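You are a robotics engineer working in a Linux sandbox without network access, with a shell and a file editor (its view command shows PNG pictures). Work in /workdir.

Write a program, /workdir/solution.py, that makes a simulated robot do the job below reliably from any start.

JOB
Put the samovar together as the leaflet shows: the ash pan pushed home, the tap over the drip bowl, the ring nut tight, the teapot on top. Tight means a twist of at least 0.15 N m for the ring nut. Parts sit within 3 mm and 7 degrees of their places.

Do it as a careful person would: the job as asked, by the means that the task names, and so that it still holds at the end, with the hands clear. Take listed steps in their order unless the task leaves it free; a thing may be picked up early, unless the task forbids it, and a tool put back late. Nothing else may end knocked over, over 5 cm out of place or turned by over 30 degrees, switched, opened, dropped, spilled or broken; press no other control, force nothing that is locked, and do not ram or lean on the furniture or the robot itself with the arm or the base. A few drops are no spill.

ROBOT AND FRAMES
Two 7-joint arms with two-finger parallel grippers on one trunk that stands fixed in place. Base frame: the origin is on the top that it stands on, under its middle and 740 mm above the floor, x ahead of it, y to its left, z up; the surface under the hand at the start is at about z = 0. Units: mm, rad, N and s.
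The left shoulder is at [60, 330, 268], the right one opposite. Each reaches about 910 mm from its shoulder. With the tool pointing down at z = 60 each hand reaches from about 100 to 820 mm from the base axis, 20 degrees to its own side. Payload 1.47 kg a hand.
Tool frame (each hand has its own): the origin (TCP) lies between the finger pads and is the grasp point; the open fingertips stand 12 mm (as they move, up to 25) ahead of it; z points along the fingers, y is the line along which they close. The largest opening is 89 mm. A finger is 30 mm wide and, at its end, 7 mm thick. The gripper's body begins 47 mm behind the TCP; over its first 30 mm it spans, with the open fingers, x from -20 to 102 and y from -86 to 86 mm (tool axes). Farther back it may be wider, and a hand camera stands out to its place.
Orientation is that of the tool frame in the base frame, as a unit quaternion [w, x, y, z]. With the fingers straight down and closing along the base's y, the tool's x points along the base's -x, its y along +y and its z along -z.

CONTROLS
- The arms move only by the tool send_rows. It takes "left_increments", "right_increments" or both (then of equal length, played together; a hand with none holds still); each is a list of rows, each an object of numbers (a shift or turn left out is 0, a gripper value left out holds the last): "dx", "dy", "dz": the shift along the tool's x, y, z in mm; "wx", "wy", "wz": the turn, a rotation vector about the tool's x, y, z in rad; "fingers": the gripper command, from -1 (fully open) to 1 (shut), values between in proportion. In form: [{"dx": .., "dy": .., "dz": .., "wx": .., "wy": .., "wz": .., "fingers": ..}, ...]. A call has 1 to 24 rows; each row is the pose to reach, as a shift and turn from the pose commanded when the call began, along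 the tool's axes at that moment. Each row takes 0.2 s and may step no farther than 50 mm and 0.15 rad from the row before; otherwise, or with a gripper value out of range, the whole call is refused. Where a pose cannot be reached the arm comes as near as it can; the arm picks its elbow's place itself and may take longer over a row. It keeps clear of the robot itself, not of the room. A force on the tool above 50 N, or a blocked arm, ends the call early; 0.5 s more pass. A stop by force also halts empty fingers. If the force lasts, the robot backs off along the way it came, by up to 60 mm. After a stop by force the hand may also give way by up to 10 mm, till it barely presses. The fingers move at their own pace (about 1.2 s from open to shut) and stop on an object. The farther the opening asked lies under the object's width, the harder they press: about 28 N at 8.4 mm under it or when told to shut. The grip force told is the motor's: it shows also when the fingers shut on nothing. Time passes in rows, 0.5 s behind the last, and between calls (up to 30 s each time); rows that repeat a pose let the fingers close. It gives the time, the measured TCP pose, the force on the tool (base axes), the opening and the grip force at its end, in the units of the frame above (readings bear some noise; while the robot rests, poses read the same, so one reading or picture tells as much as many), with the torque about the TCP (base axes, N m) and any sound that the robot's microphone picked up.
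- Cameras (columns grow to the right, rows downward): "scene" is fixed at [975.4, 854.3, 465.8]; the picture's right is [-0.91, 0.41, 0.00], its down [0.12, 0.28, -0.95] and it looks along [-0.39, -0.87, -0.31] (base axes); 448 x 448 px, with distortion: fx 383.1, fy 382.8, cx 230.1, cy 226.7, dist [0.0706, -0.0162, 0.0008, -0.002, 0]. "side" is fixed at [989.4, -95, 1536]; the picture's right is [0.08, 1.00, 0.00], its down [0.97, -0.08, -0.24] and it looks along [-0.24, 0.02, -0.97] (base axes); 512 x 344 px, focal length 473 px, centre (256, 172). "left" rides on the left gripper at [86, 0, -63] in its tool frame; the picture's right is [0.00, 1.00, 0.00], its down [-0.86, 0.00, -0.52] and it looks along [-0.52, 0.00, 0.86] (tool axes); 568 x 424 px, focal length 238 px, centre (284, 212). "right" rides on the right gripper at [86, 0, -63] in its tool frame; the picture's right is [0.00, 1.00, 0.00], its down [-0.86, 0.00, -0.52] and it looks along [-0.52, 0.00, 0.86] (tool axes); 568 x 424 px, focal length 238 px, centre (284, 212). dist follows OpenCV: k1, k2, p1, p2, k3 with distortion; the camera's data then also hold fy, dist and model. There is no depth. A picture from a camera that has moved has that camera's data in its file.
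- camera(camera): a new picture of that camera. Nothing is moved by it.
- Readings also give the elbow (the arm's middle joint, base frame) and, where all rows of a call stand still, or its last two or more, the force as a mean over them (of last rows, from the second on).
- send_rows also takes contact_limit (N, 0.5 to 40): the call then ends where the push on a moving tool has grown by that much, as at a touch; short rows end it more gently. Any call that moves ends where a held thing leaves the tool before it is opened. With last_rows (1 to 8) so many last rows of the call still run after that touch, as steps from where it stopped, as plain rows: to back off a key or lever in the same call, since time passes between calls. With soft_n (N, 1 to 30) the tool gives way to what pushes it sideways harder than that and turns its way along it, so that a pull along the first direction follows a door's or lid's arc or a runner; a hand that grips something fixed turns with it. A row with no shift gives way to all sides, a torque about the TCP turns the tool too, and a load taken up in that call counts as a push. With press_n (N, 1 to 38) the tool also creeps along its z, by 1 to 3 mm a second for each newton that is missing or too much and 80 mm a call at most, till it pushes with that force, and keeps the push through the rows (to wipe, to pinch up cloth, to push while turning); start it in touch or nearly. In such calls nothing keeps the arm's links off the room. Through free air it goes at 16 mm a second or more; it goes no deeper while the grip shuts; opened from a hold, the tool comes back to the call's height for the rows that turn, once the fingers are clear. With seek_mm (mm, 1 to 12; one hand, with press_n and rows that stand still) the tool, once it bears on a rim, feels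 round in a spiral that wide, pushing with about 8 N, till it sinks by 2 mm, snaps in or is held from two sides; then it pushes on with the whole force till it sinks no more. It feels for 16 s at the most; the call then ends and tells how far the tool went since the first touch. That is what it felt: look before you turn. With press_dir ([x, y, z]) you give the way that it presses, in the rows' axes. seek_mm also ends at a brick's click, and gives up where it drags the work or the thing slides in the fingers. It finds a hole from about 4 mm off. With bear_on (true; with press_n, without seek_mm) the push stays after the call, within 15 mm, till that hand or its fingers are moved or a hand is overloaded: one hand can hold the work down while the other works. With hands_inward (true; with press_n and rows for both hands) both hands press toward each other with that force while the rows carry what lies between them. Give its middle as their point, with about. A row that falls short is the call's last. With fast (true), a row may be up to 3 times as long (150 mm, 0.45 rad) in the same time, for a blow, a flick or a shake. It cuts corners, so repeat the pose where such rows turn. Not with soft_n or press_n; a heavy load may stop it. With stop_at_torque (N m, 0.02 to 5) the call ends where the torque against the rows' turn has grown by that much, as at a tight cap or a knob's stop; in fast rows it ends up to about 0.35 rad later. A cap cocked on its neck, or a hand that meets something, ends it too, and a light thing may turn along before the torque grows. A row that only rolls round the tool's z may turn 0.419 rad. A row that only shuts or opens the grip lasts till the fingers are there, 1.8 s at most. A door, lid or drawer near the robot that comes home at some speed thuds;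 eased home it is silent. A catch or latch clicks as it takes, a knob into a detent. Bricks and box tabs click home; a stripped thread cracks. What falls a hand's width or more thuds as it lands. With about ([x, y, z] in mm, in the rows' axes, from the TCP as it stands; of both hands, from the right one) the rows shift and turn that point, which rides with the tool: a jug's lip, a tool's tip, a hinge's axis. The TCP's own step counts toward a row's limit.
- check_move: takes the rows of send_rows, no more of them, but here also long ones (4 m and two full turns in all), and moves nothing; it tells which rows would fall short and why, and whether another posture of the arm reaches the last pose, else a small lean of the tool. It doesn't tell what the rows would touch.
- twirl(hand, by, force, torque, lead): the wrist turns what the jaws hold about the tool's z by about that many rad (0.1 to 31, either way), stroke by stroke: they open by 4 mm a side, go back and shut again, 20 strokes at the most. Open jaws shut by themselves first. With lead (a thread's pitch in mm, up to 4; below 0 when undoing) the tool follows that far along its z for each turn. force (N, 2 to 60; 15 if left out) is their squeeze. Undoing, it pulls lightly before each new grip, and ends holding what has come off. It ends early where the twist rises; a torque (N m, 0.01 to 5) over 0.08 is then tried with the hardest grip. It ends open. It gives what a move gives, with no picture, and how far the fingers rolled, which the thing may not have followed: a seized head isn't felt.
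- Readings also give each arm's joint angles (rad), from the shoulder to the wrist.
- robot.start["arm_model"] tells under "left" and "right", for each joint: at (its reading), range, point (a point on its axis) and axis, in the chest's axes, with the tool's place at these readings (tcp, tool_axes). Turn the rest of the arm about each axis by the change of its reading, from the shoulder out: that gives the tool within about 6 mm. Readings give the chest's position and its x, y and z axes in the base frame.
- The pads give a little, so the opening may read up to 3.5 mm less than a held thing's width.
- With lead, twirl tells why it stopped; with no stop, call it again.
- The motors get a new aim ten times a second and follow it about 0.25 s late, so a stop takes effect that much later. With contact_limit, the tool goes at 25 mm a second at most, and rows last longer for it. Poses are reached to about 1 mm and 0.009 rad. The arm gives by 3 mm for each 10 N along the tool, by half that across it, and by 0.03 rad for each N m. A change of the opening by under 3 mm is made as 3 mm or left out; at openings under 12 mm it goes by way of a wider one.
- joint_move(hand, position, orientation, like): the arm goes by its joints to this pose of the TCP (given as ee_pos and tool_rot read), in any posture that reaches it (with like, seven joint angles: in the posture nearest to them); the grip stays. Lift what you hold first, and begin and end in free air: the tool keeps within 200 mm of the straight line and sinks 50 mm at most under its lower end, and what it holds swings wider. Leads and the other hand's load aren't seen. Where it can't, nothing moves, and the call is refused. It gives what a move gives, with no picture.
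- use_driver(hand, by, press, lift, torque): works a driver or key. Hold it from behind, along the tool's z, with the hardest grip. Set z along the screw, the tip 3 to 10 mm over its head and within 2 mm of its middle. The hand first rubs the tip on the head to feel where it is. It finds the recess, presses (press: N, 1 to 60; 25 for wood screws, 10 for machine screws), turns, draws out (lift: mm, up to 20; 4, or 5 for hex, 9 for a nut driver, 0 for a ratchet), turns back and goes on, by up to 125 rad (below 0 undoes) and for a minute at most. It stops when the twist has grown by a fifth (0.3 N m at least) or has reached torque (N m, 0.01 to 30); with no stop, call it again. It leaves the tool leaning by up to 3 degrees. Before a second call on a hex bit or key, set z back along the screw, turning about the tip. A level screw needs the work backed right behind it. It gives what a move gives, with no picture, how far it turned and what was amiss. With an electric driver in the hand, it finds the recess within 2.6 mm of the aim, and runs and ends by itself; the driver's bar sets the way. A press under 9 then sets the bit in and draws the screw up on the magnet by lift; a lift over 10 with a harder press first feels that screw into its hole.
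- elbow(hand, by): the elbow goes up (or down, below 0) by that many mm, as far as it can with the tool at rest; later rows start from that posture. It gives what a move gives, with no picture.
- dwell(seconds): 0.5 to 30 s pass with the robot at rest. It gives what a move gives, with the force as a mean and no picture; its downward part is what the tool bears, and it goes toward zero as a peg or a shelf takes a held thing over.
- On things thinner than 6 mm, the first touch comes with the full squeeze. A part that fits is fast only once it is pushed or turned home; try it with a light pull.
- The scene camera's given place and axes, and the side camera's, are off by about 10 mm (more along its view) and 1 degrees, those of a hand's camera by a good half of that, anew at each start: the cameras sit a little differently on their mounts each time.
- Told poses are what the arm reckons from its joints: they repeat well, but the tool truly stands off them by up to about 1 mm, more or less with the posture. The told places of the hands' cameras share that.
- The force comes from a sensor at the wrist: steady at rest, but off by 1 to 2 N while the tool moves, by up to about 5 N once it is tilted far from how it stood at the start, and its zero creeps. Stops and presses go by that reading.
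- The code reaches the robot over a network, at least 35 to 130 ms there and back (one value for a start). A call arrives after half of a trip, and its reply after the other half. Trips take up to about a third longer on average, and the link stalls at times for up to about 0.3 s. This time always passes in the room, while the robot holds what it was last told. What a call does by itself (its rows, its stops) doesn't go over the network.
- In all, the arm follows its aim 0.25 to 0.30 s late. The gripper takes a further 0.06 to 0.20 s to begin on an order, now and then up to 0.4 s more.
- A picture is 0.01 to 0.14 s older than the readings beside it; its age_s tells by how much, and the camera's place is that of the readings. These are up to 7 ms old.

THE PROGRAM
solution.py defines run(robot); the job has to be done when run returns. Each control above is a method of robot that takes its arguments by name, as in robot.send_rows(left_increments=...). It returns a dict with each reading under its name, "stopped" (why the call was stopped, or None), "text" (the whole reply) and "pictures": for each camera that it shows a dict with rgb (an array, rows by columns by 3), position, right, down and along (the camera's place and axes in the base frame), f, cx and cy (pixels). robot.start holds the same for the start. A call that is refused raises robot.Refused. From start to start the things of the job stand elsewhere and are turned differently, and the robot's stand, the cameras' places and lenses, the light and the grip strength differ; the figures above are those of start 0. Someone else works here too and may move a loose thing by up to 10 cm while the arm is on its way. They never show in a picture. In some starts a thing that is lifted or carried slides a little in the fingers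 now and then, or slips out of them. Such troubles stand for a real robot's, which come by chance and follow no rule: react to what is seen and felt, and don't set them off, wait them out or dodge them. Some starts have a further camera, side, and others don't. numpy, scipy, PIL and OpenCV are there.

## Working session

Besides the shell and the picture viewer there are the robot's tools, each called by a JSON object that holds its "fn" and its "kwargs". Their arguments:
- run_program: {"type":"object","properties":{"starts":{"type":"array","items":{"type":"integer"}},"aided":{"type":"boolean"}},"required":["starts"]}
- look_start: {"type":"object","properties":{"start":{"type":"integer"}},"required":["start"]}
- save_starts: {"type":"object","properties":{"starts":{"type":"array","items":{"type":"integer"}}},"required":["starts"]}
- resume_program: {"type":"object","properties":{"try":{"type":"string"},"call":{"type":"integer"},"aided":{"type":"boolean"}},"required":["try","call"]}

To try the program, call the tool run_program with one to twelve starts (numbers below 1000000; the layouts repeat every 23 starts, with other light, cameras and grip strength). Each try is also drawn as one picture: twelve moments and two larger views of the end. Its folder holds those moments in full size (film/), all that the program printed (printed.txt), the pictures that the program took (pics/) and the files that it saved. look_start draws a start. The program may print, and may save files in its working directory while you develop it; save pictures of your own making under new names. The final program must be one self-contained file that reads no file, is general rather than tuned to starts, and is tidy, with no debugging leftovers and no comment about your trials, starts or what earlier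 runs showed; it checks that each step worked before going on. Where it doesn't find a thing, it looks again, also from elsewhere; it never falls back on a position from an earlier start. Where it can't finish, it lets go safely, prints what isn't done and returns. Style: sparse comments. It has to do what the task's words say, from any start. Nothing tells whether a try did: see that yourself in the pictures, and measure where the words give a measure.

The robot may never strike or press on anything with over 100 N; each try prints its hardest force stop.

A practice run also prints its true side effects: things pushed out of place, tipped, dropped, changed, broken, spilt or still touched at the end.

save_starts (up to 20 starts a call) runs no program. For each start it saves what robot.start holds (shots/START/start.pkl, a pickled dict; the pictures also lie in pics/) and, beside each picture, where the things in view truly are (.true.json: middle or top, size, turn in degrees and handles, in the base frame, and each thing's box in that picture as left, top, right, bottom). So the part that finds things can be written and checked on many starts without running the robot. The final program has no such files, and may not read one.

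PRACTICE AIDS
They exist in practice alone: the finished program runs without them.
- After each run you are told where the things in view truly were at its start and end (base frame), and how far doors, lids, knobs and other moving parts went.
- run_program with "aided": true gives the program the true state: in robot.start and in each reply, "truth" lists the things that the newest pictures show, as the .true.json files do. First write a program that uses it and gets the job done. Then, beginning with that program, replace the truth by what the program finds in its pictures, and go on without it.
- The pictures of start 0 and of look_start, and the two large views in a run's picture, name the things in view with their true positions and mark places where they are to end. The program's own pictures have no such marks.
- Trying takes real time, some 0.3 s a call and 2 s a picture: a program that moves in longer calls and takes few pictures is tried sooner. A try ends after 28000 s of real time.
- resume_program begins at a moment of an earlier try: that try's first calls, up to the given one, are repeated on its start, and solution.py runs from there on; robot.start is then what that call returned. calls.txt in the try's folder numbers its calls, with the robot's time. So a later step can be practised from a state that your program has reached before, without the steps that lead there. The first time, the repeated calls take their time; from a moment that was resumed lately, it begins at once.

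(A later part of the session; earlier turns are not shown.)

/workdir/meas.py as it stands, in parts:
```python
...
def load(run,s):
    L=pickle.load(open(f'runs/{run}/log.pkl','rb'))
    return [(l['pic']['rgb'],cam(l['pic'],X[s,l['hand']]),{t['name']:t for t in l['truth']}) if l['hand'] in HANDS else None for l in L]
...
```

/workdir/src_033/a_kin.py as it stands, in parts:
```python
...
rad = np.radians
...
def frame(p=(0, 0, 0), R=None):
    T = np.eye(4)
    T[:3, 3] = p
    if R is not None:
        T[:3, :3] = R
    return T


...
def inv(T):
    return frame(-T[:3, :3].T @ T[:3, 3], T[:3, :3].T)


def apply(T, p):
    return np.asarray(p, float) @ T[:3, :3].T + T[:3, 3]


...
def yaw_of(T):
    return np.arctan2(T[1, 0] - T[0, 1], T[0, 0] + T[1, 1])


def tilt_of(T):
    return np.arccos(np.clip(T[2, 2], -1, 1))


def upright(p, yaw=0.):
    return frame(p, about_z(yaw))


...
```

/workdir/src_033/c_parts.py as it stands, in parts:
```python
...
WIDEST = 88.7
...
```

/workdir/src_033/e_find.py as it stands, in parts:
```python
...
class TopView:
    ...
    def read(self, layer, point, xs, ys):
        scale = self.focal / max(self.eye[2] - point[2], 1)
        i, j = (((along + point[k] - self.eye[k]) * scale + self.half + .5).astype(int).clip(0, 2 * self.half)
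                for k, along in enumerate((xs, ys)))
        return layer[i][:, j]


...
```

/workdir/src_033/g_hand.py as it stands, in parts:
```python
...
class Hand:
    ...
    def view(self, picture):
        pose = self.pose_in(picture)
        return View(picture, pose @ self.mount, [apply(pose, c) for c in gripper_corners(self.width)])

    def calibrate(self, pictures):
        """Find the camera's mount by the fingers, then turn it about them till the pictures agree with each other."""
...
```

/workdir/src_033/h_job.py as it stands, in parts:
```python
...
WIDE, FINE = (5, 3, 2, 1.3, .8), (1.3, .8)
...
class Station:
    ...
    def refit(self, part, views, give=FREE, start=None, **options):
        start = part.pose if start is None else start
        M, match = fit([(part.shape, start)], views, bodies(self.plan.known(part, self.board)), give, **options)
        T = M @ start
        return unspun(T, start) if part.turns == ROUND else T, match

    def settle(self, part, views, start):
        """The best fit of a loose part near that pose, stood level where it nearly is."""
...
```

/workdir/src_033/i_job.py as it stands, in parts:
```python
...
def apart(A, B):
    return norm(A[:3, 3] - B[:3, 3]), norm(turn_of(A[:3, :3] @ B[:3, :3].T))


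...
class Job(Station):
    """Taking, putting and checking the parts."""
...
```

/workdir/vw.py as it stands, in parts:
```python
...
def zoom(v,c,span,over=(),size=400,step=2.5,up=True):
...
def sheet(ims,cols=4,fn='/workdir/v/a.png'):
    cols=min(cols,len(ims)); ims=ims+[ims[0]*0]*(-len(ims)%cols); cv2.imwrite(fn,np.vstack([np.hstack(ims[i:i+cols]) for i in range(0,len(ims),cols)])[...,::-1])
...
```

View /workdir/v/m1.png

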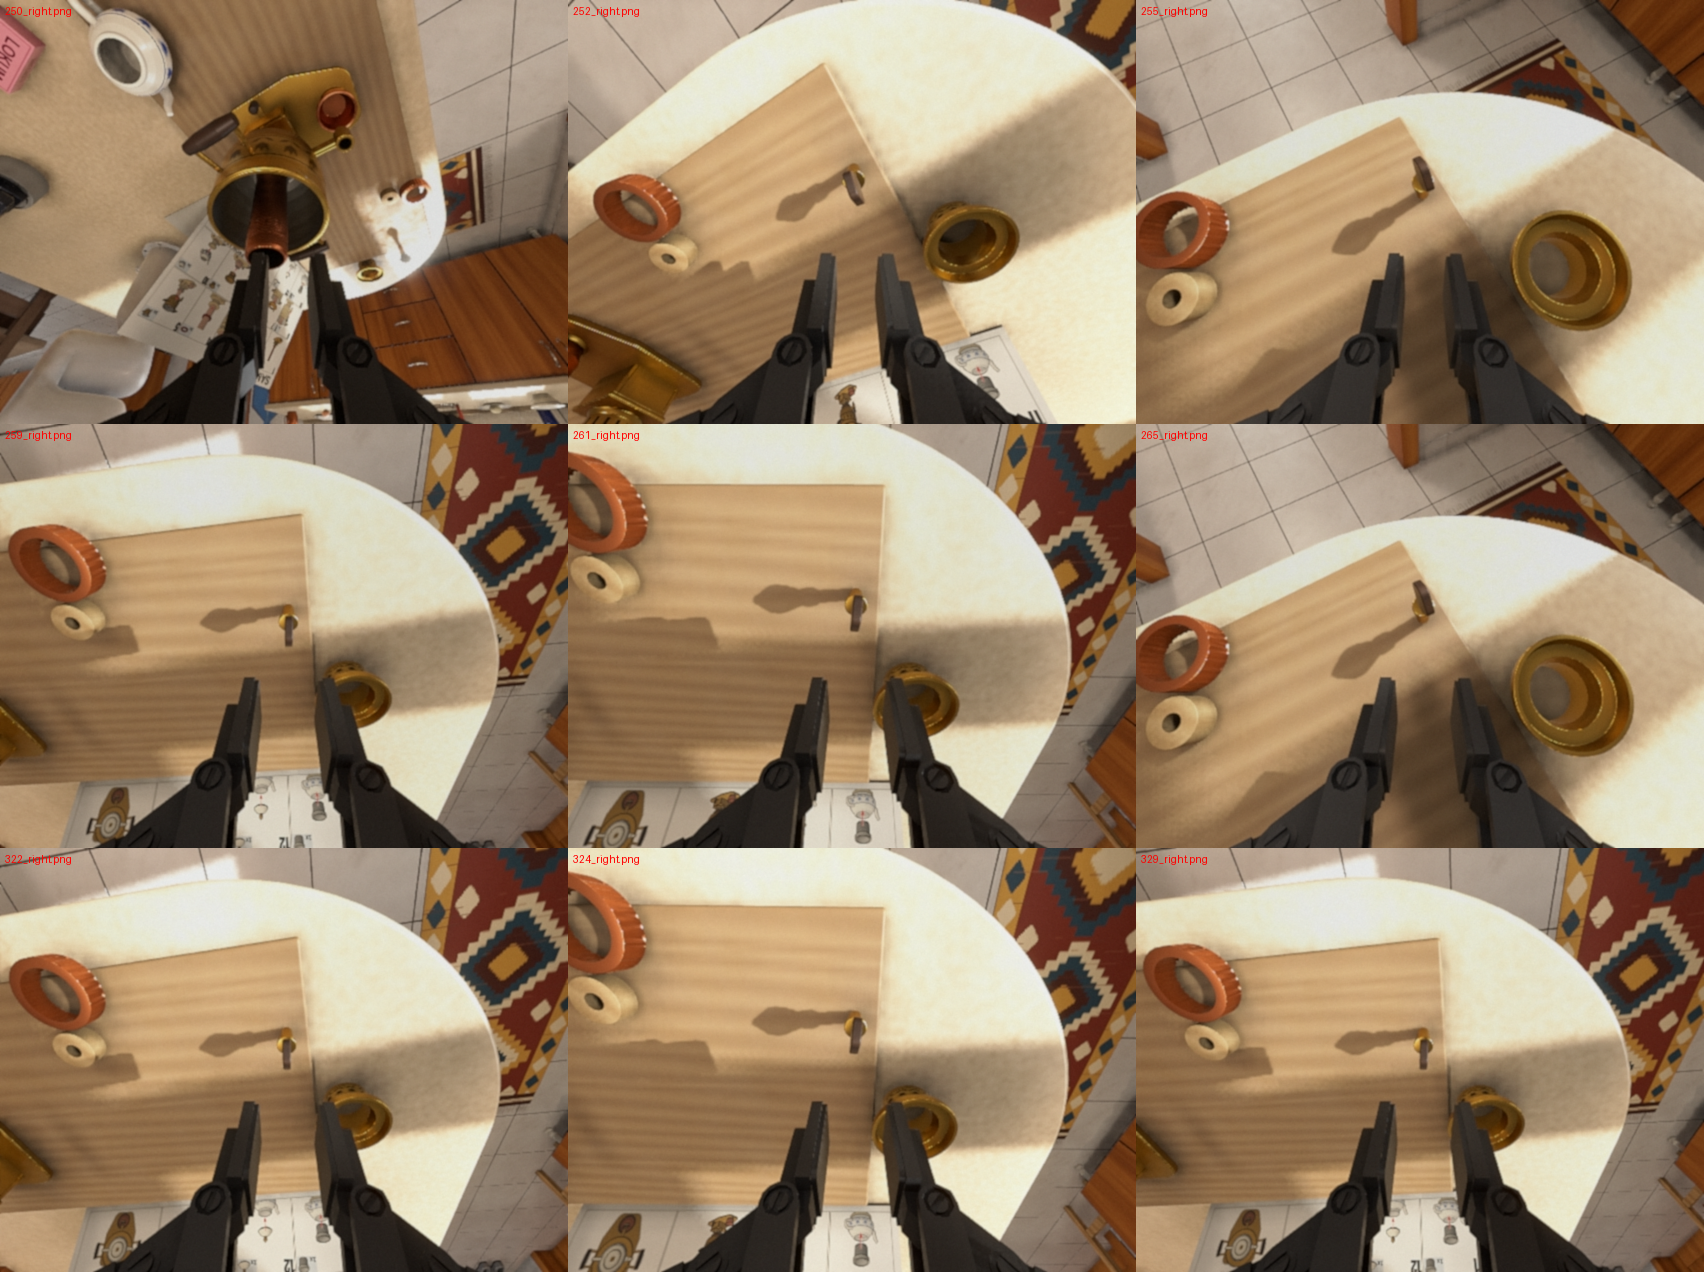

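```bash
cd /workdir; cat vw.py | head -40; sed -n 1,175p src/c_parts.py
```

```text
import glob,pickle,sys,json,os,time
for f in sorted(glob.glob('/workdir/src/[a-z]_*.py')): exec(compile(open(f).read(),f,'exec'))
np.set_printoptions(precision=1,suppress=True,linewidth=170)
TN={'samovar base':('samovar base',(42.2,0,128)),'ash pan':('ash pan',(0,16.7,17)),'drip bowl':('drip bowl',(0,0,16)),'sealing ring':('sealing ring',(0,0,4)),'samovar tank':('samovar tank',(23,0,59)),'tap key':('tap key',(0,0,26)),'tank lid':('tank lid',(0,0,15)),'ring nut':('ring nut',(0,0,9)),'crown':('samovar crown',(0,0,20)),'teapot':('small teapot',(0,0,33)),'infuser':('tea infuser',(0,0,23)),'teapot lid':('teapot lid',(0,0,21.5)),'leaflet':('samovar leaflet',(0,0,132.5))}
def tpose(name,t,board=None):
    c=np.array(t['centre'],float); d=0
    if board is not None and t['tilt']>2:
        l=apply(inv(board),c); d=(0 if l[0]>0 else np.pi) if abs(l[0])-165>abs(l[1])-430 else np.sign(l[1])*np.pi/2
    R=turn(rad(t['tilt'])*np.array([-np.sin(d),np.cos(d),0]))@about_z(rad(t['yaw']-90))
    return frame(c-R@TN[name][1],R)
_b,_p=make_parts(); PARTS={p.name:p for p in [_b,*_p,*make_fixtures()]}
def P(n): return [p for k,p in PARTS.items() if k==n or k.endswith(' '+n) or (n=='cap' and k=='teapot lid')][0]
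def lv(run,i):
    d=pickle.load(open(f'/workdir/runs/{run}/view{i}.pkl','rb')); pic=dict(d['picture'],rgb=cv2.imdecode(d['png'],1))
    v=View(pic,d['pose']@d['mount'],[apply(d['pose'],c) for c in gripper_corners(d['width'])]); v.d=d; v.raw=pic['rgb']; v.id=i; return v
def tp(v,n): p=P(n); return tpose(p.name,v.d['truth'][TN[p.name][0]])
def zoom(v,c,span,over=(),size=400,step=2.5,up=True):
    u=v.project(np.array(c,float)); k=size/(span*v.focal/apply(v.back,c)[2])
    d=v.project(np.array(c,float)+UP)-u; a=-np.pi/2-np.arctan2(d[1],d[0]) if up and norm(d)*norm(v.eye-c)/v.focal>.3 else 0
    A=k*np.array([[np.cos(a),-np.sin(a)],[np.sin(a),np.cos(a)]]); M=np.c_[A,size/2-A@u]
    im=cv2.warpAffine((255*(v.raw/255)**.7).astype(np.uint8),M,(size,size),flags=cv2.INTER_CUBIC)
    for sh,T in over:
        p,t,w=sh.outline(apply(inv(T),v.eye),step)
        for q,b in zip(v.project(apply(T,p))@A.T+M[:,2],w): cv2.circle(im,(int(q[0]+.5),int(q[1]+.5)),1,(0,255,0) if b==1 else (0,255,255),-1)
    cv2.putText(im,str(getattr(v,'id','')),(3,14),0,.5,(255,0,255)); return im
def sheet(ims,cols=4,fn='/workdir/v/a.png'):
    cols=min(cols,len(ims)); ims=ims+[ims[0]*0]*(-len(ims)%cols); cv2.imwrite(fn,np.vstack([np.hstack(ims[i:i+cols]) for i in range(0,len(ims),cols)])[...,::-1])
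SURVEYS=['008_start1016','008_start1027','008_start1030']+[os.path.basename(r) for r in sorted(glob.glob('/workdir/runs/009*'))]
def survey(run):
    views=[lv(run,i) for i in range(14 if run<'010' else 16)]; T={}
    for v in views: T.update(v.d['truth'] or {})
    for t in T.values(): t.setdefault('tilt',0)
    d=T['turkish delight box']['centre']; board=frame([d[0]+294,d[1]-285,0])
    poses={n:tpose(n,T[k[0]],board) for n,k in TN.items() if k[0] in T}; poses['board']=board
    return views,poses,T
def closeups(name,runs=None,maxd=260,loose=True):
    """(run,i,dist,elev) of logged views that show the part near"""
    out=[]; p=P(name)
    for r in runs or sorted(glob.glob('/workdir/runs/008*')):
        r=os.path.basename(r)


# ---------------------------------------------------------------- gripper

WIDEST = 88.7
MOUNT = frame([86.35, 0, -63.2], about_y(-.5437) @ about_z(np.pi / 2))


def linkage(width):
    sin = (width / 2 - 8.94) / 55
    return sin, np.sqrt(1 - sin ** 2)


def fingertip(width):
    return 55 * linkage(width)[1] - 30


def gripper_balls(width):
    """The gripper as balls (x, y, z, radius) in the tool frame."""
    (sin, cos), tip = linkage(width), fingertip(width)
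    side = [(x, width / 2 + 4, tip - z, 4) for x in (-12, -4, 4, 12) for z in (4, 11, 18)]
    side += [(x, width / 2 + 6.5, tip - z, 6.5) for x in (-10, 0, 10) for z in (26, 36)]
    side += [(x, y + along * sin + out * cos, z + along * cos - out * sin, 9) for x in (-7, 7)
             for y, z, along, out in ((20, -76, 55, 0), (20, -76, 35, 0), (35, -91, 55, 0), (35, -91, 47, 16),
                                      (35, -91, 28, 14))]
    side += [(0, 10, -67, 21), (0, 31, -67, 21), (0, 22, -95, 31), (0, 16, -125, 37)]
    camera = [(86, 0, -63, 19), (72, 0, -77, 9), (60, 0, -89, 9), (48, 0, -102, 9)]
    return np.r_[side, np.multiply(side, [1, -1, 1, 1]), camera]


def gripper_corners(width):
    """Corner points of the blocks that stand in the hand camera's picture."""
    tip = fingertip(width)
    blocks = [((-15, 18), (0, 8), (-30, 0)), ((-15, 18), (0, 14), (-45, -18)), ((-15, 12), (0, 30), (-70, -42))]
    corners = [np.array(list(product(*block))) + [0, width / 2, tip] for block in blocks]
    body = np.array(list(product((-22, 22), (-55, 55), (-60, -45))), float)
    return corners + [c * [1, -1, 1] for c in corners] + [body]


def pinches(point, depth, width, headings, pitches):
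    """Tool poses that take a band of that depth, with the fingers reaching down to `point`."""
    pad = np.array(list(product(np.linspace(-16, 16, 33), [0], fingertip(width) - np.arange(36))))
    poses = []
    for heading, pitch in product(rad(headings), rad(pitches)):
        R = hand_axes(heading, pitch)
        p = pad @ R.T
        low = p[:, 2].min()
        poses.append(frame(np.subtract(point, [*p[p[:, 2] < low + depth, :2].mean(0), low]), R))
    return poses


# ---------------------------------------------------------------- parts

ROUND = 24
FALLEN, UPTURNED = .9, 1.95
SIDEWAYS = frame(R=[[0, 0, 1], [1, 0, 0], [0, 1, 0]])
PITCHES = (-60, -45, -30, -15, 0, 15, 30, 45, 60)


class Setback(Exception):
    """A step didn't work out."""


def from_foot(point, depth, width, pitches):
    """The hold for a part that stands on its head, with the fingers reaching down to `point`."""
    grips = [G @ frame((0, 0, -10 * (abs(pitch) > 70))) for pitch in pitches
             for G in pinches(np.multiply(point, [-1, 1, -1]), depth, width, [0], [pitch])]
    return [width], frame(R=about_y(np.pi)) @ grips, ROUND, [0]


def by_waist(shape):
    r = norm(shape.skin[:, :2], axis=1)
    reach = min(shape.skin[r > r.max() - .3, 2].mean() + 8, shape.skin[:, 2].max() - 1.5)
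    return from_foot((0, 0, reach), 12, 2 * r.max(), (-110, -95, -80, -72, -30, 40, 50, 58, 66, 80, 95))


class Part:
    """A thing on the table. A loose part belongs `at` a point of the part it goes `on`, coming from `entry`."""

    def __init__(self, name, shape, turns=ROUND, on=None, at=(0, 0, 0), entry=(0, 0, 0), grips=(), width=0, lying=None,
                 upturned=None, gape=22, squeeze=16, margin=4, drop=0, play=(0,), push=(5, 6), short=2.5, leeway=2.8,
                 plain=.5, sight=None, bulky=False, exposed=False, fin=None, stacked=False, aim=(0, 0, 0)):
        self.name, self.shape, self.turns, self.bulky, self.exposed = name, shape, turns, bulky, exposed
        self.on, self.at, self.entry, self.stacked, self.aim = on, at, np.array(entry, float), stacked, aim
        standing = [width], grips, turns, play
        lying = lying or standing
        self.holds = standing, lying, upturned or (by_waist(shape) if on and turns == ROUND else lying)
        self.gape, self.squeeze, self.margin, self.drop = gape, squeeze, margin, drop
        self.push, self.short, self.leeway, self.plain, self.fin = push, short, leeway, plain, fin
        self.sight = shape.centre if sight is None else sight
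        self.pose, self.placed, self.lost, self.tried, self.lift = None, False, False, [], 0
        cells = np.unique((shape.skin // (4 + shape.radius / 10)).astype(int), axis=0, return_index=True)[1]
        self.balls = np.c_[shape.skin[cells], np.full(len(cells), 2)]
        self.suit_grips()

    def suit_grips(self, footed=False):
        """Choose the hold for the way it lies: its widths by quarter turns, grips, turns allowed and play."""
        tilt = 0 if self.pose is None else tilt_of(self.pose)
        self.footed = footed or tilt > UPTURNED
        self.widths, grips, self.spins, play = self.holds[2 if self.footed else int(tilt > FALLEN)]
        self.width, self.grips, self.play = self.widths[0], np.reshape(grips, (-1, 4, 4)), rad(play)
        self.opening = min(self.width + self.gape, WIDEST)

    def awkwardness(self):
        cost = 2.5 * np.arctan2(self.grips[:, 2, 0], -self.grips[:, 2, 2]) ** 2
        # a loop handle wants the whole pad, and the camera a view of the pot
        return 5 * cost + 1.2 * (self.grips[:, 1, 0] > 0) if self.name == 'teapot' else cost

    def twins(self, T, count):
        return np.array([T @ upright((0, 0, 0), 2 * np.pi * k / count) for k in range(count)])

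    def centre(self):
        return apply(self.pose, self.shape.centre)

    def lowest(self, T):
        return apply(T, self.shape.skin)[:, 2].min()

    def distance(self, other):
        return norm((self.centre() - other.centre())[:2])

    def home(self):
        """Its place; in a stack its play takes up half of what the part below is off."""
        guide, below = self.on, [self.on.pose] + ([self.on.home()] if self.stacked else [])
        while guide.turns > 1:
            guide = guide.on
        return upright(np.mean([apply(T, self.at) for T in below], 0), yaw_of(guide.pose))

    def seated(self):
        """Its place, turned as it is now."""
        return upright(self.home()[:3, 3], yaw_of(self.pose))

    def nearest_home(self):
        """Its place, turned as little from its present pose as its symmetry allows."""
        if self.turns == ROUND:
            return self.seated()
        return max(self.twins(self.home(), self.turns), key=lambda T: T[:3, 0] @ self.pose[:3, 0])

    def count_placed(self):
        self.pose, self.placed, self.lost = self.seated(), True, False

    def missed(self, how):
        self.placed, self.lost = False, True
        return Setback(f'the {self.name} {how}')

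    def lead_in(self):
        """Where the hand lets go of it, and the way from there back to where it is free."""
        home = self.home()
        return raised(home @ frame(self.aim), self.drop), home[:3, :3] @ self.entry - self.drop * UP


def bodies(parts):
    return [(part.shape, part.pose) for part in parts]


def make_base():
    half = [(-54.5, 58), (-51, 66.5), (-42.5, 70), (56, 70), (132, 41), (140, 29.5)]
    grips = [upright((0, 0, 0), a) @ G for a in np.arange(4) * np.pi / 2 for x in (31, 36)
             for G in pinches((x, 0, 26), 18, 78, [0], (-30, -45, -60))]
    return Part('samovar base', Shape(
        brass=[Prism(half + [(x, -y) for x, y in half[::-1]], 0, 7.5), box(-39, 39, -39, 39, 40.5, 44),
               box(31.5, 35.5, -36, 36, 7.5, 40.5), box(-35.5, -31.5, -36, 36, 7.5, 40.5),
               box(-31.5, 31.5, -36, -33, 7.5, 40.5, False), tube(0, 27, 44, 75, drawn=False),
               tube(0, 35.5, 75, 80), tube(22, 24.5, 7.5, 9.5, x=103.3)],
        copper=[Lathe([(16.5, 80), (19.75, 80), (19.75, 253.7), (16.5, 256.5)])]),
        turns=1, margin=1, sight=(30, 0, 90), bulky=True, width=78, grips=grips)


def make_tank(base):
    bar = [(0, -28.5), (6, -28.5), (8.2, -12), (8.2, 12), (6, 28.5), (0, 28.5)]
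    wall = [(22.5, 0), (36, 0), (55, 25), (64, 50), (64, 118), (59.5, 118), (59.5, 50), (52, 26), (37, 9), (22.5, 9)]
    tap = [(0, 9.5), (4.2, 9.5), (5.4, 19.5), (10, 23.7), (10, 47), (7.5, 47), (7.5, 24), (0, 24)]
    stays = [rod((19 * x, 59 * y, 92), (24 * x, 98 * y, 96.5), 3) for x, y in product((-1, 1), repeat=2)]
    grips = [upright((0, 0, 0), a) @ G for a in np.arange(24) * np.pi / 12
             for G in pinches((61.7, 0, 88), 30, 4.5, (90, -90), (30, 45, 60))]
    shape = Shape(steel=[Lathe(wall)], dark=[Lathe(bar, frame([0, y, 96.5]) @ SIDEWAYS) for y in (-98, 98)],
```

```bash
cd /workdir; grep -n "def variants" -A32 src/e_find.py; cat devtail.py
```

```text
102:def variants(part, T, board):
103-    """The ways a part may stand on, beside or over the board's edge, or turned round, with its top where T has it."""
104-    if tilt_of(T) > FALLEN:
105-        c, nods = apply(T, part.shape.centre), .2 * np.r_[np.eye(3), -np.eye(3)]
106-        righted = variants(part, frame(c - part.shape.centre), board) if tilt_of(T) > UPTURNED else []
107-        return ([T @ upright((0, 0, 0), k * np.pi / 4) for k in range(1, 8 // part.turns)]
108-                + [frame(c, turn(nod)) @ frame(-c) @ T for nod in nods] + righted)
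109-    shape, middle = part.shape, apply(inv(board.pose) @ T, part.shape.centre)[:2]
110-    outside = abs(middle) - board.shape.bounds[1, :2]
111-    k = outside.argmax()
112-    hinge, top = np.cross(UP, board.pose[:3, k] * np.sign(middle[k])), [*shape.centre[:2], shape.bounds[1, 2]]
113-    inner, outer = outside[k] < -.6 * shape.radius, outside[k] > .8 * shape.radius
114-    ways = [(0, 12)] if inner else [(0, 0)] if outer else [(0, 12), (0, 0), (.25, 0), (.55, 0)]
115-    ways = [resting(shape, turn(lean * hinge) @ about_z(yaw_of(T)), floor) for lean, floor in ways]
116-    ways = [shifted(W, (apply(T, top) - apply(W, top)) * [1, 1, 0]) for W in ways]
117-    spins = {1: [np.pi], 2: np.arange(1, 18) * np.pi / 18}.get(part.turns, [])
118-    return ways + [W @ upright((0, 0, 0), spin) for W in ways for spin in spins]
119-
120-
121-def overlaps(part, T, other):
122-    """Whether the part at T would be in, over or under the other thing."""
123-    p = apply(inv(other.pose) @ T, part.balls[:, :3])
124-    eyes = apply(inv(other.pose), apply(T, part.shape.centre) + [2000 * UP, -2000 * UP])
125-    return np.mean(other.shape.hides(p, eyes[0]) | other.shape.hides(p, eyes[1])) > .3
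126-
127-
128-def nearest_views(views, p, count):
129-    seeing = [view for view in views if view.shows(p + 15 * np.r_[np.eye(3), -np.eye(3)]).all()]
130-    return sorted(seeing, key=lambda view: norm((view.eye - p) * [1, 1, .5]))[:count]
131-
132-
133-def colour_match(shape, T, views):
134-    found = [0]


# ---- development only
import pickle,time,functools,traceback
np.set_printoptions(precision=1,suppress=True,linewidth=200)
TN={'samovar base':('samovar base',(42.2,0,128)),'ash pan':('ash pan',(0,16.7,17)),'drip bowl':('drip bowl',(0,0,16)),'sealing ring':('sealing ring',(0,0,4)),'samovar tank':('samovar tank',(23,0,59)),'tap key':('tap key',(0,0,26)),'tank lid':('tank lid',(0,0,15)),'ring nut':('ring nut',(0,0,9)),'crown':('samovar crown',(0,0,20)),'teapot':('small teapot',(0,0,33)),'infuser':('tea infuser',(0,0,23)),'teapot lid':('teapot lid',(0,0,21.5)),'leaflet':('samovar leaflet',(0,0,132.5))}
LOGF=open('log.txt','w'); TRUTH={}; FRESH={}; ST=dict(t=0,n=0,pic=0,job=None); T0=time.time()
def log(*a): print(f"{ST['t']:.0f}s#{ST['n']}",*a,file=LOGF,flush=True)
def tpose(name,t,board=None):
    c=np.array(t['centre'],float); d=0
    if board is not None and t['tilt']>2:
        l=apply(inv(board),c); d=(0 if l[0]>0 else np.pi) if abs(l[0])-165>abs(l[1])-430 else np.sign(l[1])*np.pi/2
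    R=turn(rad(t['tilt'])*np.array([-np.sin(d),np.cos(d),0]))@about_z(rad(t['yaw']-90))
    return frame(c-R@TN[name][1],R)
class Proxy:
    def __init__(s,r):
        s.r=r; s.start=r.start; s.Refused=r.Refused
        for t in r.start.get('truth') or []: TRUTH[t['name']]=t
    def __getattr__(s,k):
        def f(**kw):
            ST['n']+=1
            try: r=getattr(s.r,k)(**kw)
            except s.Refused as e: log('  REFUSED',k,e,kw if k=='joint_move' else ''); raise
            ST['t']=r.get('time_s',ST['t'])
            if k=='camera':
                FRESH.clear()
                for t in r.get('truth') or []: TRUTH[t['name']]=FRESH[t['name']]=t
                r['pictures'][kw['camera']]['truth']=dict(FRESH)
                return r
            h=kw.get('hand') or ('left' if 'left_increments' in kw else 'right'); rows=kw.get(h+'_increments')
            if h+'_ee_pos' in r:
                d=np.array([rows[-1].get(a,0) for a in('dx','dy','dz')]) if rows else ''
                x=' qerr %.2f'%abs(np.array(r[h+'_joint angles'])-kw['like']).max() if 'like' in kw else ''
                log('  ',h[0],k[:5],d,{a:b for a,b in kw.items() if a not in('hand','position','orientation','like',h+'_increments')} or '','at',np.array(r[h+'_ee_pos']),'F',np.array(r[h+'_force']),'w',r[h+'_width'],r[h+'_grasp_force'],x,r['stopped'] or '',np.round(r[h+'_joint angles'],2).tolist() if 'blocked' in (r['stopped'] or '') else '',*[l for l in r['text'].split('\n') if 'sound' in l.lower() or 'heard' in l.lower()])
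            if k in('twirl',) or 'stop_at_torque' in kw: log('    TEXT',r[h+'_wrist_torque'],r['text'][r['text'].find('chest axes'):][60:].replace('\n',' | '))
            return r
        return f
_view=Hand.view
def view(s,picture):
    v=_view(s,picture); pose=s.pose_in(picture); v.id=ST['pic']; ST['pic']+=1; j=ST['job']
    pickle.dump(dict(picture={k:picture[k] for k in('f','cx','cy')},png=cv2.imencode('.png',picture['rgb'])[1],pose=pose,mount=s.mount,width=s.width,hand=s.name,truth=picture.get('truth'),call=ST['n'],poses={t.name:t.pose for t in j.plan.things},load=s.load and s.load.name,held=s.held),open(f'view{v.id}.pkl','wb'))
    return v
Hand.view=view
def versus(part,T):
    t=TRUTH.get(TN.get(part.name,[0])[0])
    if not t: return ''
    e=(np.degrees(yaw_of(T))+90-t['yaw']+180/part.turns)%(360/part.turns)-180/part.turns
    return f"err {apply(T,TN[part.name][1])-t['centre']} tilt {np.degrees(tilt_of(T)):.1f}/{t['tilt']}"+(f" yaw {e:.1f}" if part.turns<ROUND else '')+('' if t['name'] in FRESH else ' (old)')
_refit=Job.refit
def refit(s,part,views,*a,**k):
    T,m=_refit(s,part,views,*a,**k); ST.get('quiet') or log('   fit',part.name,[v.id for v in views],f'm={m:.2f}',T[:3,3],versus(part,T)); return T,m
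Job.refit=refit
_fit=fit
def fit(*a,**k):
    r=_fit(*a,**k); ST['m']=r[1]; return r
_sight=Job.sight
def sight(s,part,views,focus):
    M=_sight(s,part,views,focus); log('   sight',f"m={ST['m']:.2f}",apply(M,focus)-focus,'yaw %.1f'%np.degrees(yaw_of(M)),versus(part.on,M@part.on.pose)); return M
Job.sight=sight
_measure=Job.measure
def measure(s,part,views):
    r=_measure(s,part,views); t=TRUTH.get(TN[part.name][0]); o=TRUTH.get(TN[part.on.name][0]); h=part.nearest_home()
    log('   MEASURED',part.name,r,h[:3,:3].T@(part.pose[:3,3]-h[:3,3]),'ang %.1f'%np.degrees(apart(part.pose,h)[1]),*(['true',h[:3,:3].T@(tpose(part.name,t)[:3,3]-apply(tpose(part.on.name,dict(o,tilt=0)),part.at)),t['tilt'],versus(part,part.pose)] if t and o else [])); return r
Job.measure=measure
_interpret=Job.interpret
def interpret(s,*a):
    ST['quiet']=1
    try: _interpret(s,*a)
    finally: ST['quiet']=0
    for p in [s.board,s.leaflet,s.base]+s.loose(): log('   found',p.name,*(['NONE'] if p.pose is None else [p.pose[:3,3],'yaw %.0f tilt %.0f'%(np.degrees(yaw_of(p.pose)),np.degrees(tilt_of(p.pose))),versus(p,p.pose)]))
Job.interpret=interpret
def quietly(name,after):
    f=getattr(Job,name)
    def g(s,*a,**k):
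        q=ST.get('quiet'); ST['quiet']=1
        try: r=f(s,*a,**k)
        finally: ST['quiet']=q
        if not q: after(r,*a)
        return r
    setattr(Job,name,g)
quietly('settle',lambda r,p,vs,st:log('   settle',p.name,[v.id for v in vs],f'm={r[1]:.2f}',r[0][:3,3],versus(p,r[0])))
quietly('find',lambda r,ps,*a:[log('   find',p.name,*(['NONE'] if p.pose is None else [p.pose[:3,3],'tilt %.0f'%np.degrees(tilt_of(p.pose)),versus(p,p.pose)])) for p in ps])
quietly('check_load',lambda r,h,v:log('   held',h.load.name,v.id,h.load.pose[:3,3],versus(h.load,h.load.pose),'m=%.2f'%ST['job'].refit(h.load,[v],HELD,blurs=FINE)[1] if 0 else ''))
def traced(cls,name):
    f=getattr(cls,name)
    def g(s,*a,**k):
        log(name,*[x.name for x in a if hasattr(x,'name')],f'(real {time.time()-T0:.0f} cpu {time.process_time():.0f})')
        try: return f(s,*a,**k)
        except Setback as e:
            if not hasattr(e,'told'): e.told=1; log('SETBACK',name,e); ST.setdefault('sb',[]).append(f"{ST['n']}:{e}")
            raise
    setattr(cls,name,g)
for n in 'move_leaflet mount take grasp insert feed set_down put_away set_aside tighten inspect survey search locate adjust measure square_up'.split():
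    if hasattr(Job,n): traced(Job,n)
_init=Job.__init__
def init(s,robot): _init(s,robot); ST['job']=s
Job.__init__=init
def report(job):
    b=TRUTH.get('samovar base')
    for p in job.parts if b else []:
        t=TRUTH.get(TN[p.name][0])
        if t: log('REL',p.name,apply(inv(tpose('samovar base',b)),tpose(p.name,t)[:3,3]),'yaw',t['yaw']-b['yaw'],'tilt',t['tilt'])
_run=run
def run(robot):
    robot=Proxy(robot)
    try: _run(robot)
    except Exception: log(traceback.format_exc()); print(traceback.format_exc()[-400:])
    report(ST['job']); log('END',ST.get('sb'))
```

```bash
cd /workdir; export OMP_NUM_THREADS=1 OPENBLAS_NUM_THREADS=1; cat > rp.py <<'EOF'
"""Offline replay from the pictures of an unaided try."""
exec(open('/workdir/vw.py').read())
from PIL import Image
def pic(run,i):
    f=glob.glob(f'/workdir/runs/{run}/pics/{i:03d}_*.json')[0]; d=json.load(open(f)); d['rgb']=np.array(Image.open(f[:-4]+'png').convert('RGB')); return d
def ids(run,hand): return sorted(int(os.path.basename(f)[:3]) for f in glob.glob(f'/workdir/runs/{run}/pics/*_{hand}.json'))[1:]
S=pickle.load(open('/workdir/shots/0/start.pkl','rb'))
class R:
    start=S
    class Refused(Exception): pass
def job_for(run,hands=('left','right')):
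    job=Job(R)
    for h in job.hands:
        h.offsets=[np.zeros(3)]; h.width=WIDEST
        if h.name in hands:
            fn=f'/workdir/runs/{run}/mount_{h.name}.npy'
            if not os.path.exists(fn):
                h.calibrate([pic(run,i) for i in ids(run,h.name)[:8]]); np.save(fn,h.mount)
            h.mount=np.load(fn)
    job.unseen.pose=None
    return job
def vw(run,h,i,w=28):
    h.width=w; v=h.view(pic(run,i)); v.id=i; v.raw=v.rgb; return v
EOF
cat > t7.py <<'EOF'
exec(open('/workdir/rp.py').read())
run='033_start9026'; job=job_for(run,['right']); h=job.hands[1]; print(ids(run,'right'))
job.board.pose=frame([530,-175,0]); key=[p for p in job.parts if p.name=='tap key'][0]
true=upright([621,-585,12],rad(-96))
def show(tag,T,m): print(tag,'m=%.2f'%m,T[:3,3]-true[:3,3],'tilt %.1f'%np.degrees(tilt_of(T)),'yaw %.1f'%((np.degrees(yaw_of(inv(true)@T))+90)%180-90))
key.pose=true; ims=[]
for a,b,c in ((252,255,259),(261,265,269),(271,274,279),(317,319,322),(324,326,329)):
    vs=[vw(run,h,i) for i in (a,b,c)]
    T,m=job.settle(key,vs[:2],key.pose); show(f'{a},{b}',T,m); key.pose=T
    T2,m=job.settle(key,vs,T); show(f'   +{c}',T2,m)
    T3,m=job.refit(key,vs[2:],(1,1,1,.02,.02,.02),T2,blurs=FINE); show('   fresh',T3,m)
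    show('   fresh from truth',*job.refit(key,vs[2:],(1,1,1,.02,.02,.02),true,blurs=FINE))
    ims+=[zoom(v,apply(true,key.shape.centre),70,[(key.shape,T2)],300) for v in vs]
sheet(ims,6)
EOF
python3 t7.py
```

```text
[27, 31, 34, 36, 38, 42, 46, 48, 122, 124, 129, 136, 140, 142, 150, 153, 155, 158, 173, 177, 179, 182, 187, 193, 198, 200, 210, 214, 218, 220, 224, 231, 235, 237, 247, 250, 252, 255, 259, 261, 265, 269, 271, 274, 279, 299, 302, 304, 306, 308, 310, 312, 314, 317, 319, 322, 324, 326, 329]
252,255 m=0.47 [-0.   0.2  0. ] tilt 0.0 yaw -1.0
   +259 m=0.50 [-0.1  0.2  0. ] tilt 0.0 yaw -0.8
   fresh m=0.53 [-0.1  0.2 -0.1] tilt 0.1 yaw -0.8
   fresh from truth m=0.53 [-0.1  0.2 -0. ] tilt 0.1 yaw -0.1
261,265 m=0.54 [-0.   0.3  0. ] tilt 0.0 yaw -1.1
   +269 m=0.54 [-0.   0.3  0. ] tilt 0.0 yaw -1.0
   fresh m=0.53 [-0.1  0.3 -0.1] tilt 0.1 yaw -1.0
   fresh from truth m=0.52 [-0.1  0.3 -0. ] tilt 0.1 yaw -0.1
271,274 m=0.53 [0.1 0.3 0. ] tilt 0.0 yaw -1.1
   +279 m=0.53 [0.1 0.4 0. ] tilt 0.0 yaw -1.2
   fresh m=0.52 [ 0.   0.6 -0. ] tilt 0.2 yaw -1.2
   fresh from truth m=0.49 [-0.   0.6 -0. ] tilt 0.2 yaw -0.2
317,319 m=0.50 [-0.1  0.4  0. ] tilt 0.0 yaw -2.8
   +322 m=0.51 [-0.2  0.4  0. ] tilt 0.0 yaw -1.3
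   fresh m=0.50 [-0.3  0.4 -0. ] tilt 0.1 yaw -1.1
   fresh from truth m=0.49 [-0.2  0.2 -0. ] tilt 0.1 yaw -0.1
324,326 m=0.58 [-0.4  0.3  0. ] tilt 0.0 yaw -0.1
   +329 m=0.57 [-0.4  0.3  0. ] tilt 0.0 yaw -0.5
   fresh m=0.55 [-0.2  0.3 -0.2] tilt 0.1 yaw -0.5
   fresh from truth m=0.54 [-0.   0.3 -0.1] tilt 0.2 yaw -0.2
```

View /workdir/v/a.png

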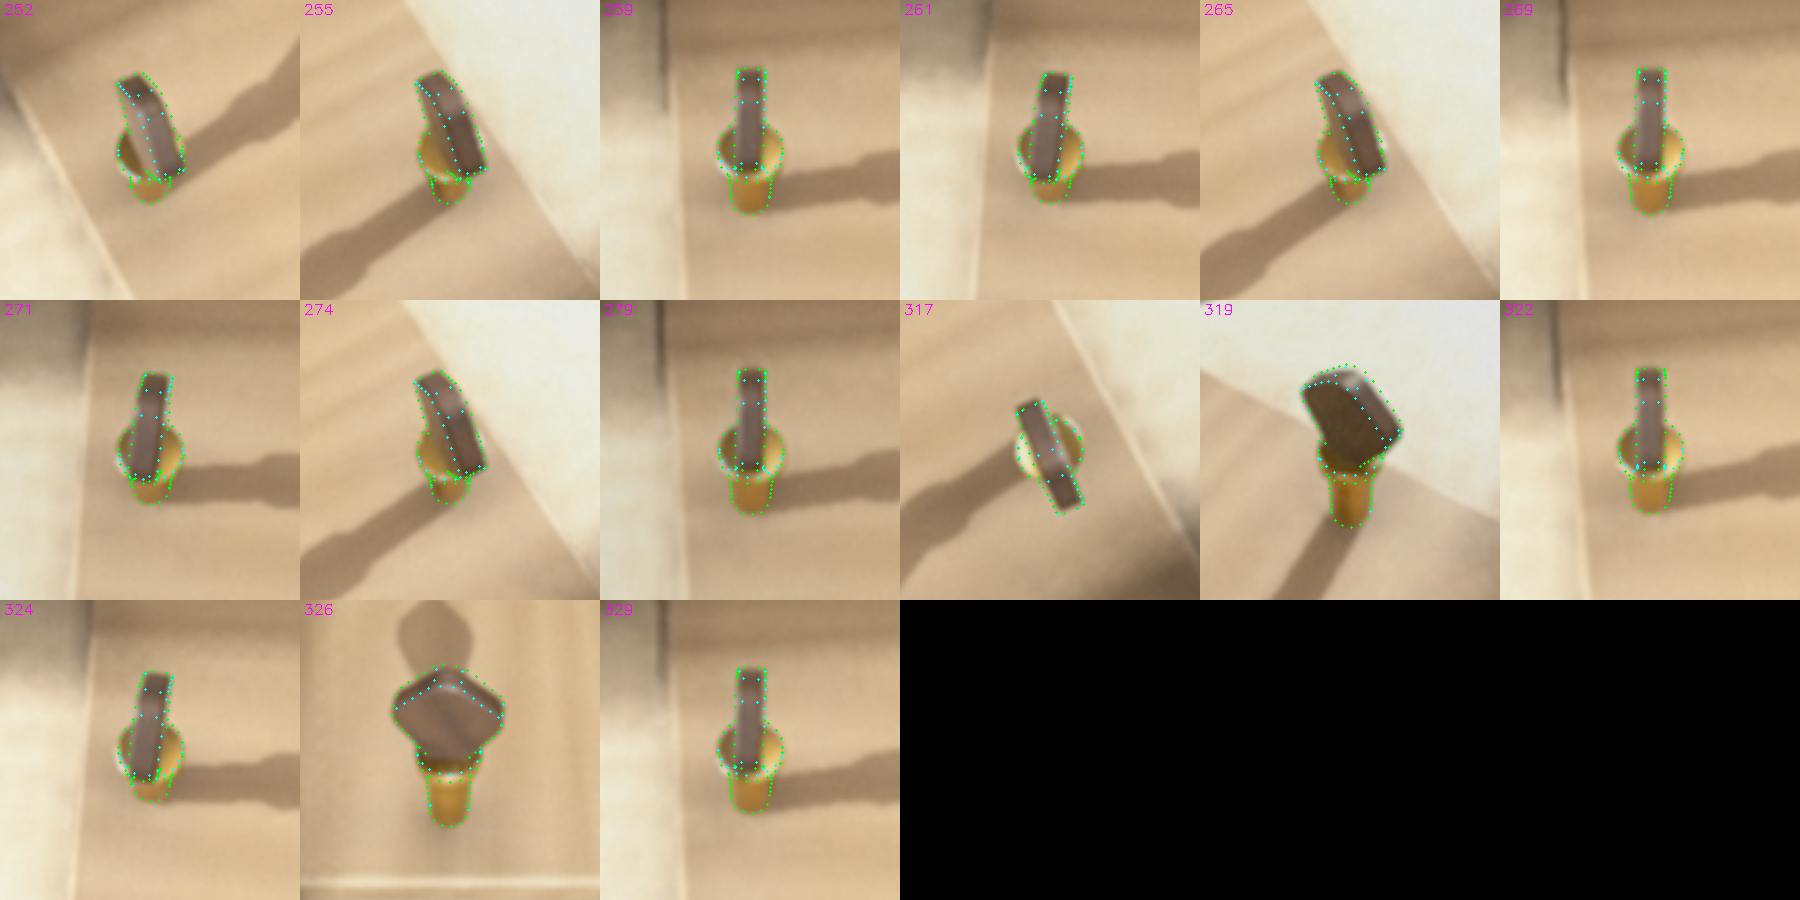

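```bash
cd /workdir; export OMP_NUM_THREADS=1 OPENBLAS_NUM_THREADS=1; cat > t8.py <<'EOF'
exec(open('/workdir/rp.py').read())
run='033_start9026'; job=job_for(run,['right']); h=job.hands[1]
job.board.pose=frame([530,-175,0]); key=[p for p in job.parts if p.name=='tap key'][0]
key.pose=upright([621,-585,12],rad(-96))
for a,b,c in ((252,255,259),(261,265,269),(271,274,279),(317,319,322),(324,326,329)):
    vs=[vw(run,h,i) for i in (a,b,c)]
    key.pose=T=job.settle(key,vs[:2],key.pose)[0]
    T2,m=job.settle(key,vs,T); print(c,'yaw %.0f -> %.0f'%(np.degrees(yaw_of(T)),np.degrees(yaw_of(T2))),np.round(apart(T,T2),2))
EOF
python3 t8.py; grep -c "has moved" runs/032*/log.txt; grep -h "SETBACK" runs/032*/log.txt | cut -d' ' -f2- | sort | uniq -c
```

```text
259 yaw 83 -> -97 [0.  3.1]
269 yaw 83 -> -97 [0.  3.1]
279 yaw 83 -> -97 [0.1 3.1]
322 yaw -99 -> 83 [0.1 3.1]
329 yaw -96 -> -96 [0. 0.]
runs/032_start10013/log.txt:0
runs/032_start10014/log.txt:0
runs/032_start10015/log.txt:2
runs/032_start10016/log.txt:0
runs/032_start10017/log.txt:0
runs/032_start10018/log.txt:0
runs/032_start10019/log.txt:0
runs/032_start10020/log.txt:0
      1 SETBACK insert the samovar tank slipped out
      1 SETBACK inspect the samovar tank is not where it was
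      1 SETBACK inspect the sealing ring is not where it was
      1 SETBACK measure the sealing ring is not in its place
      1 SETBACK mount the sealing ring has shifted in the fingers
      1 SETBACK take the tap key has moved
```

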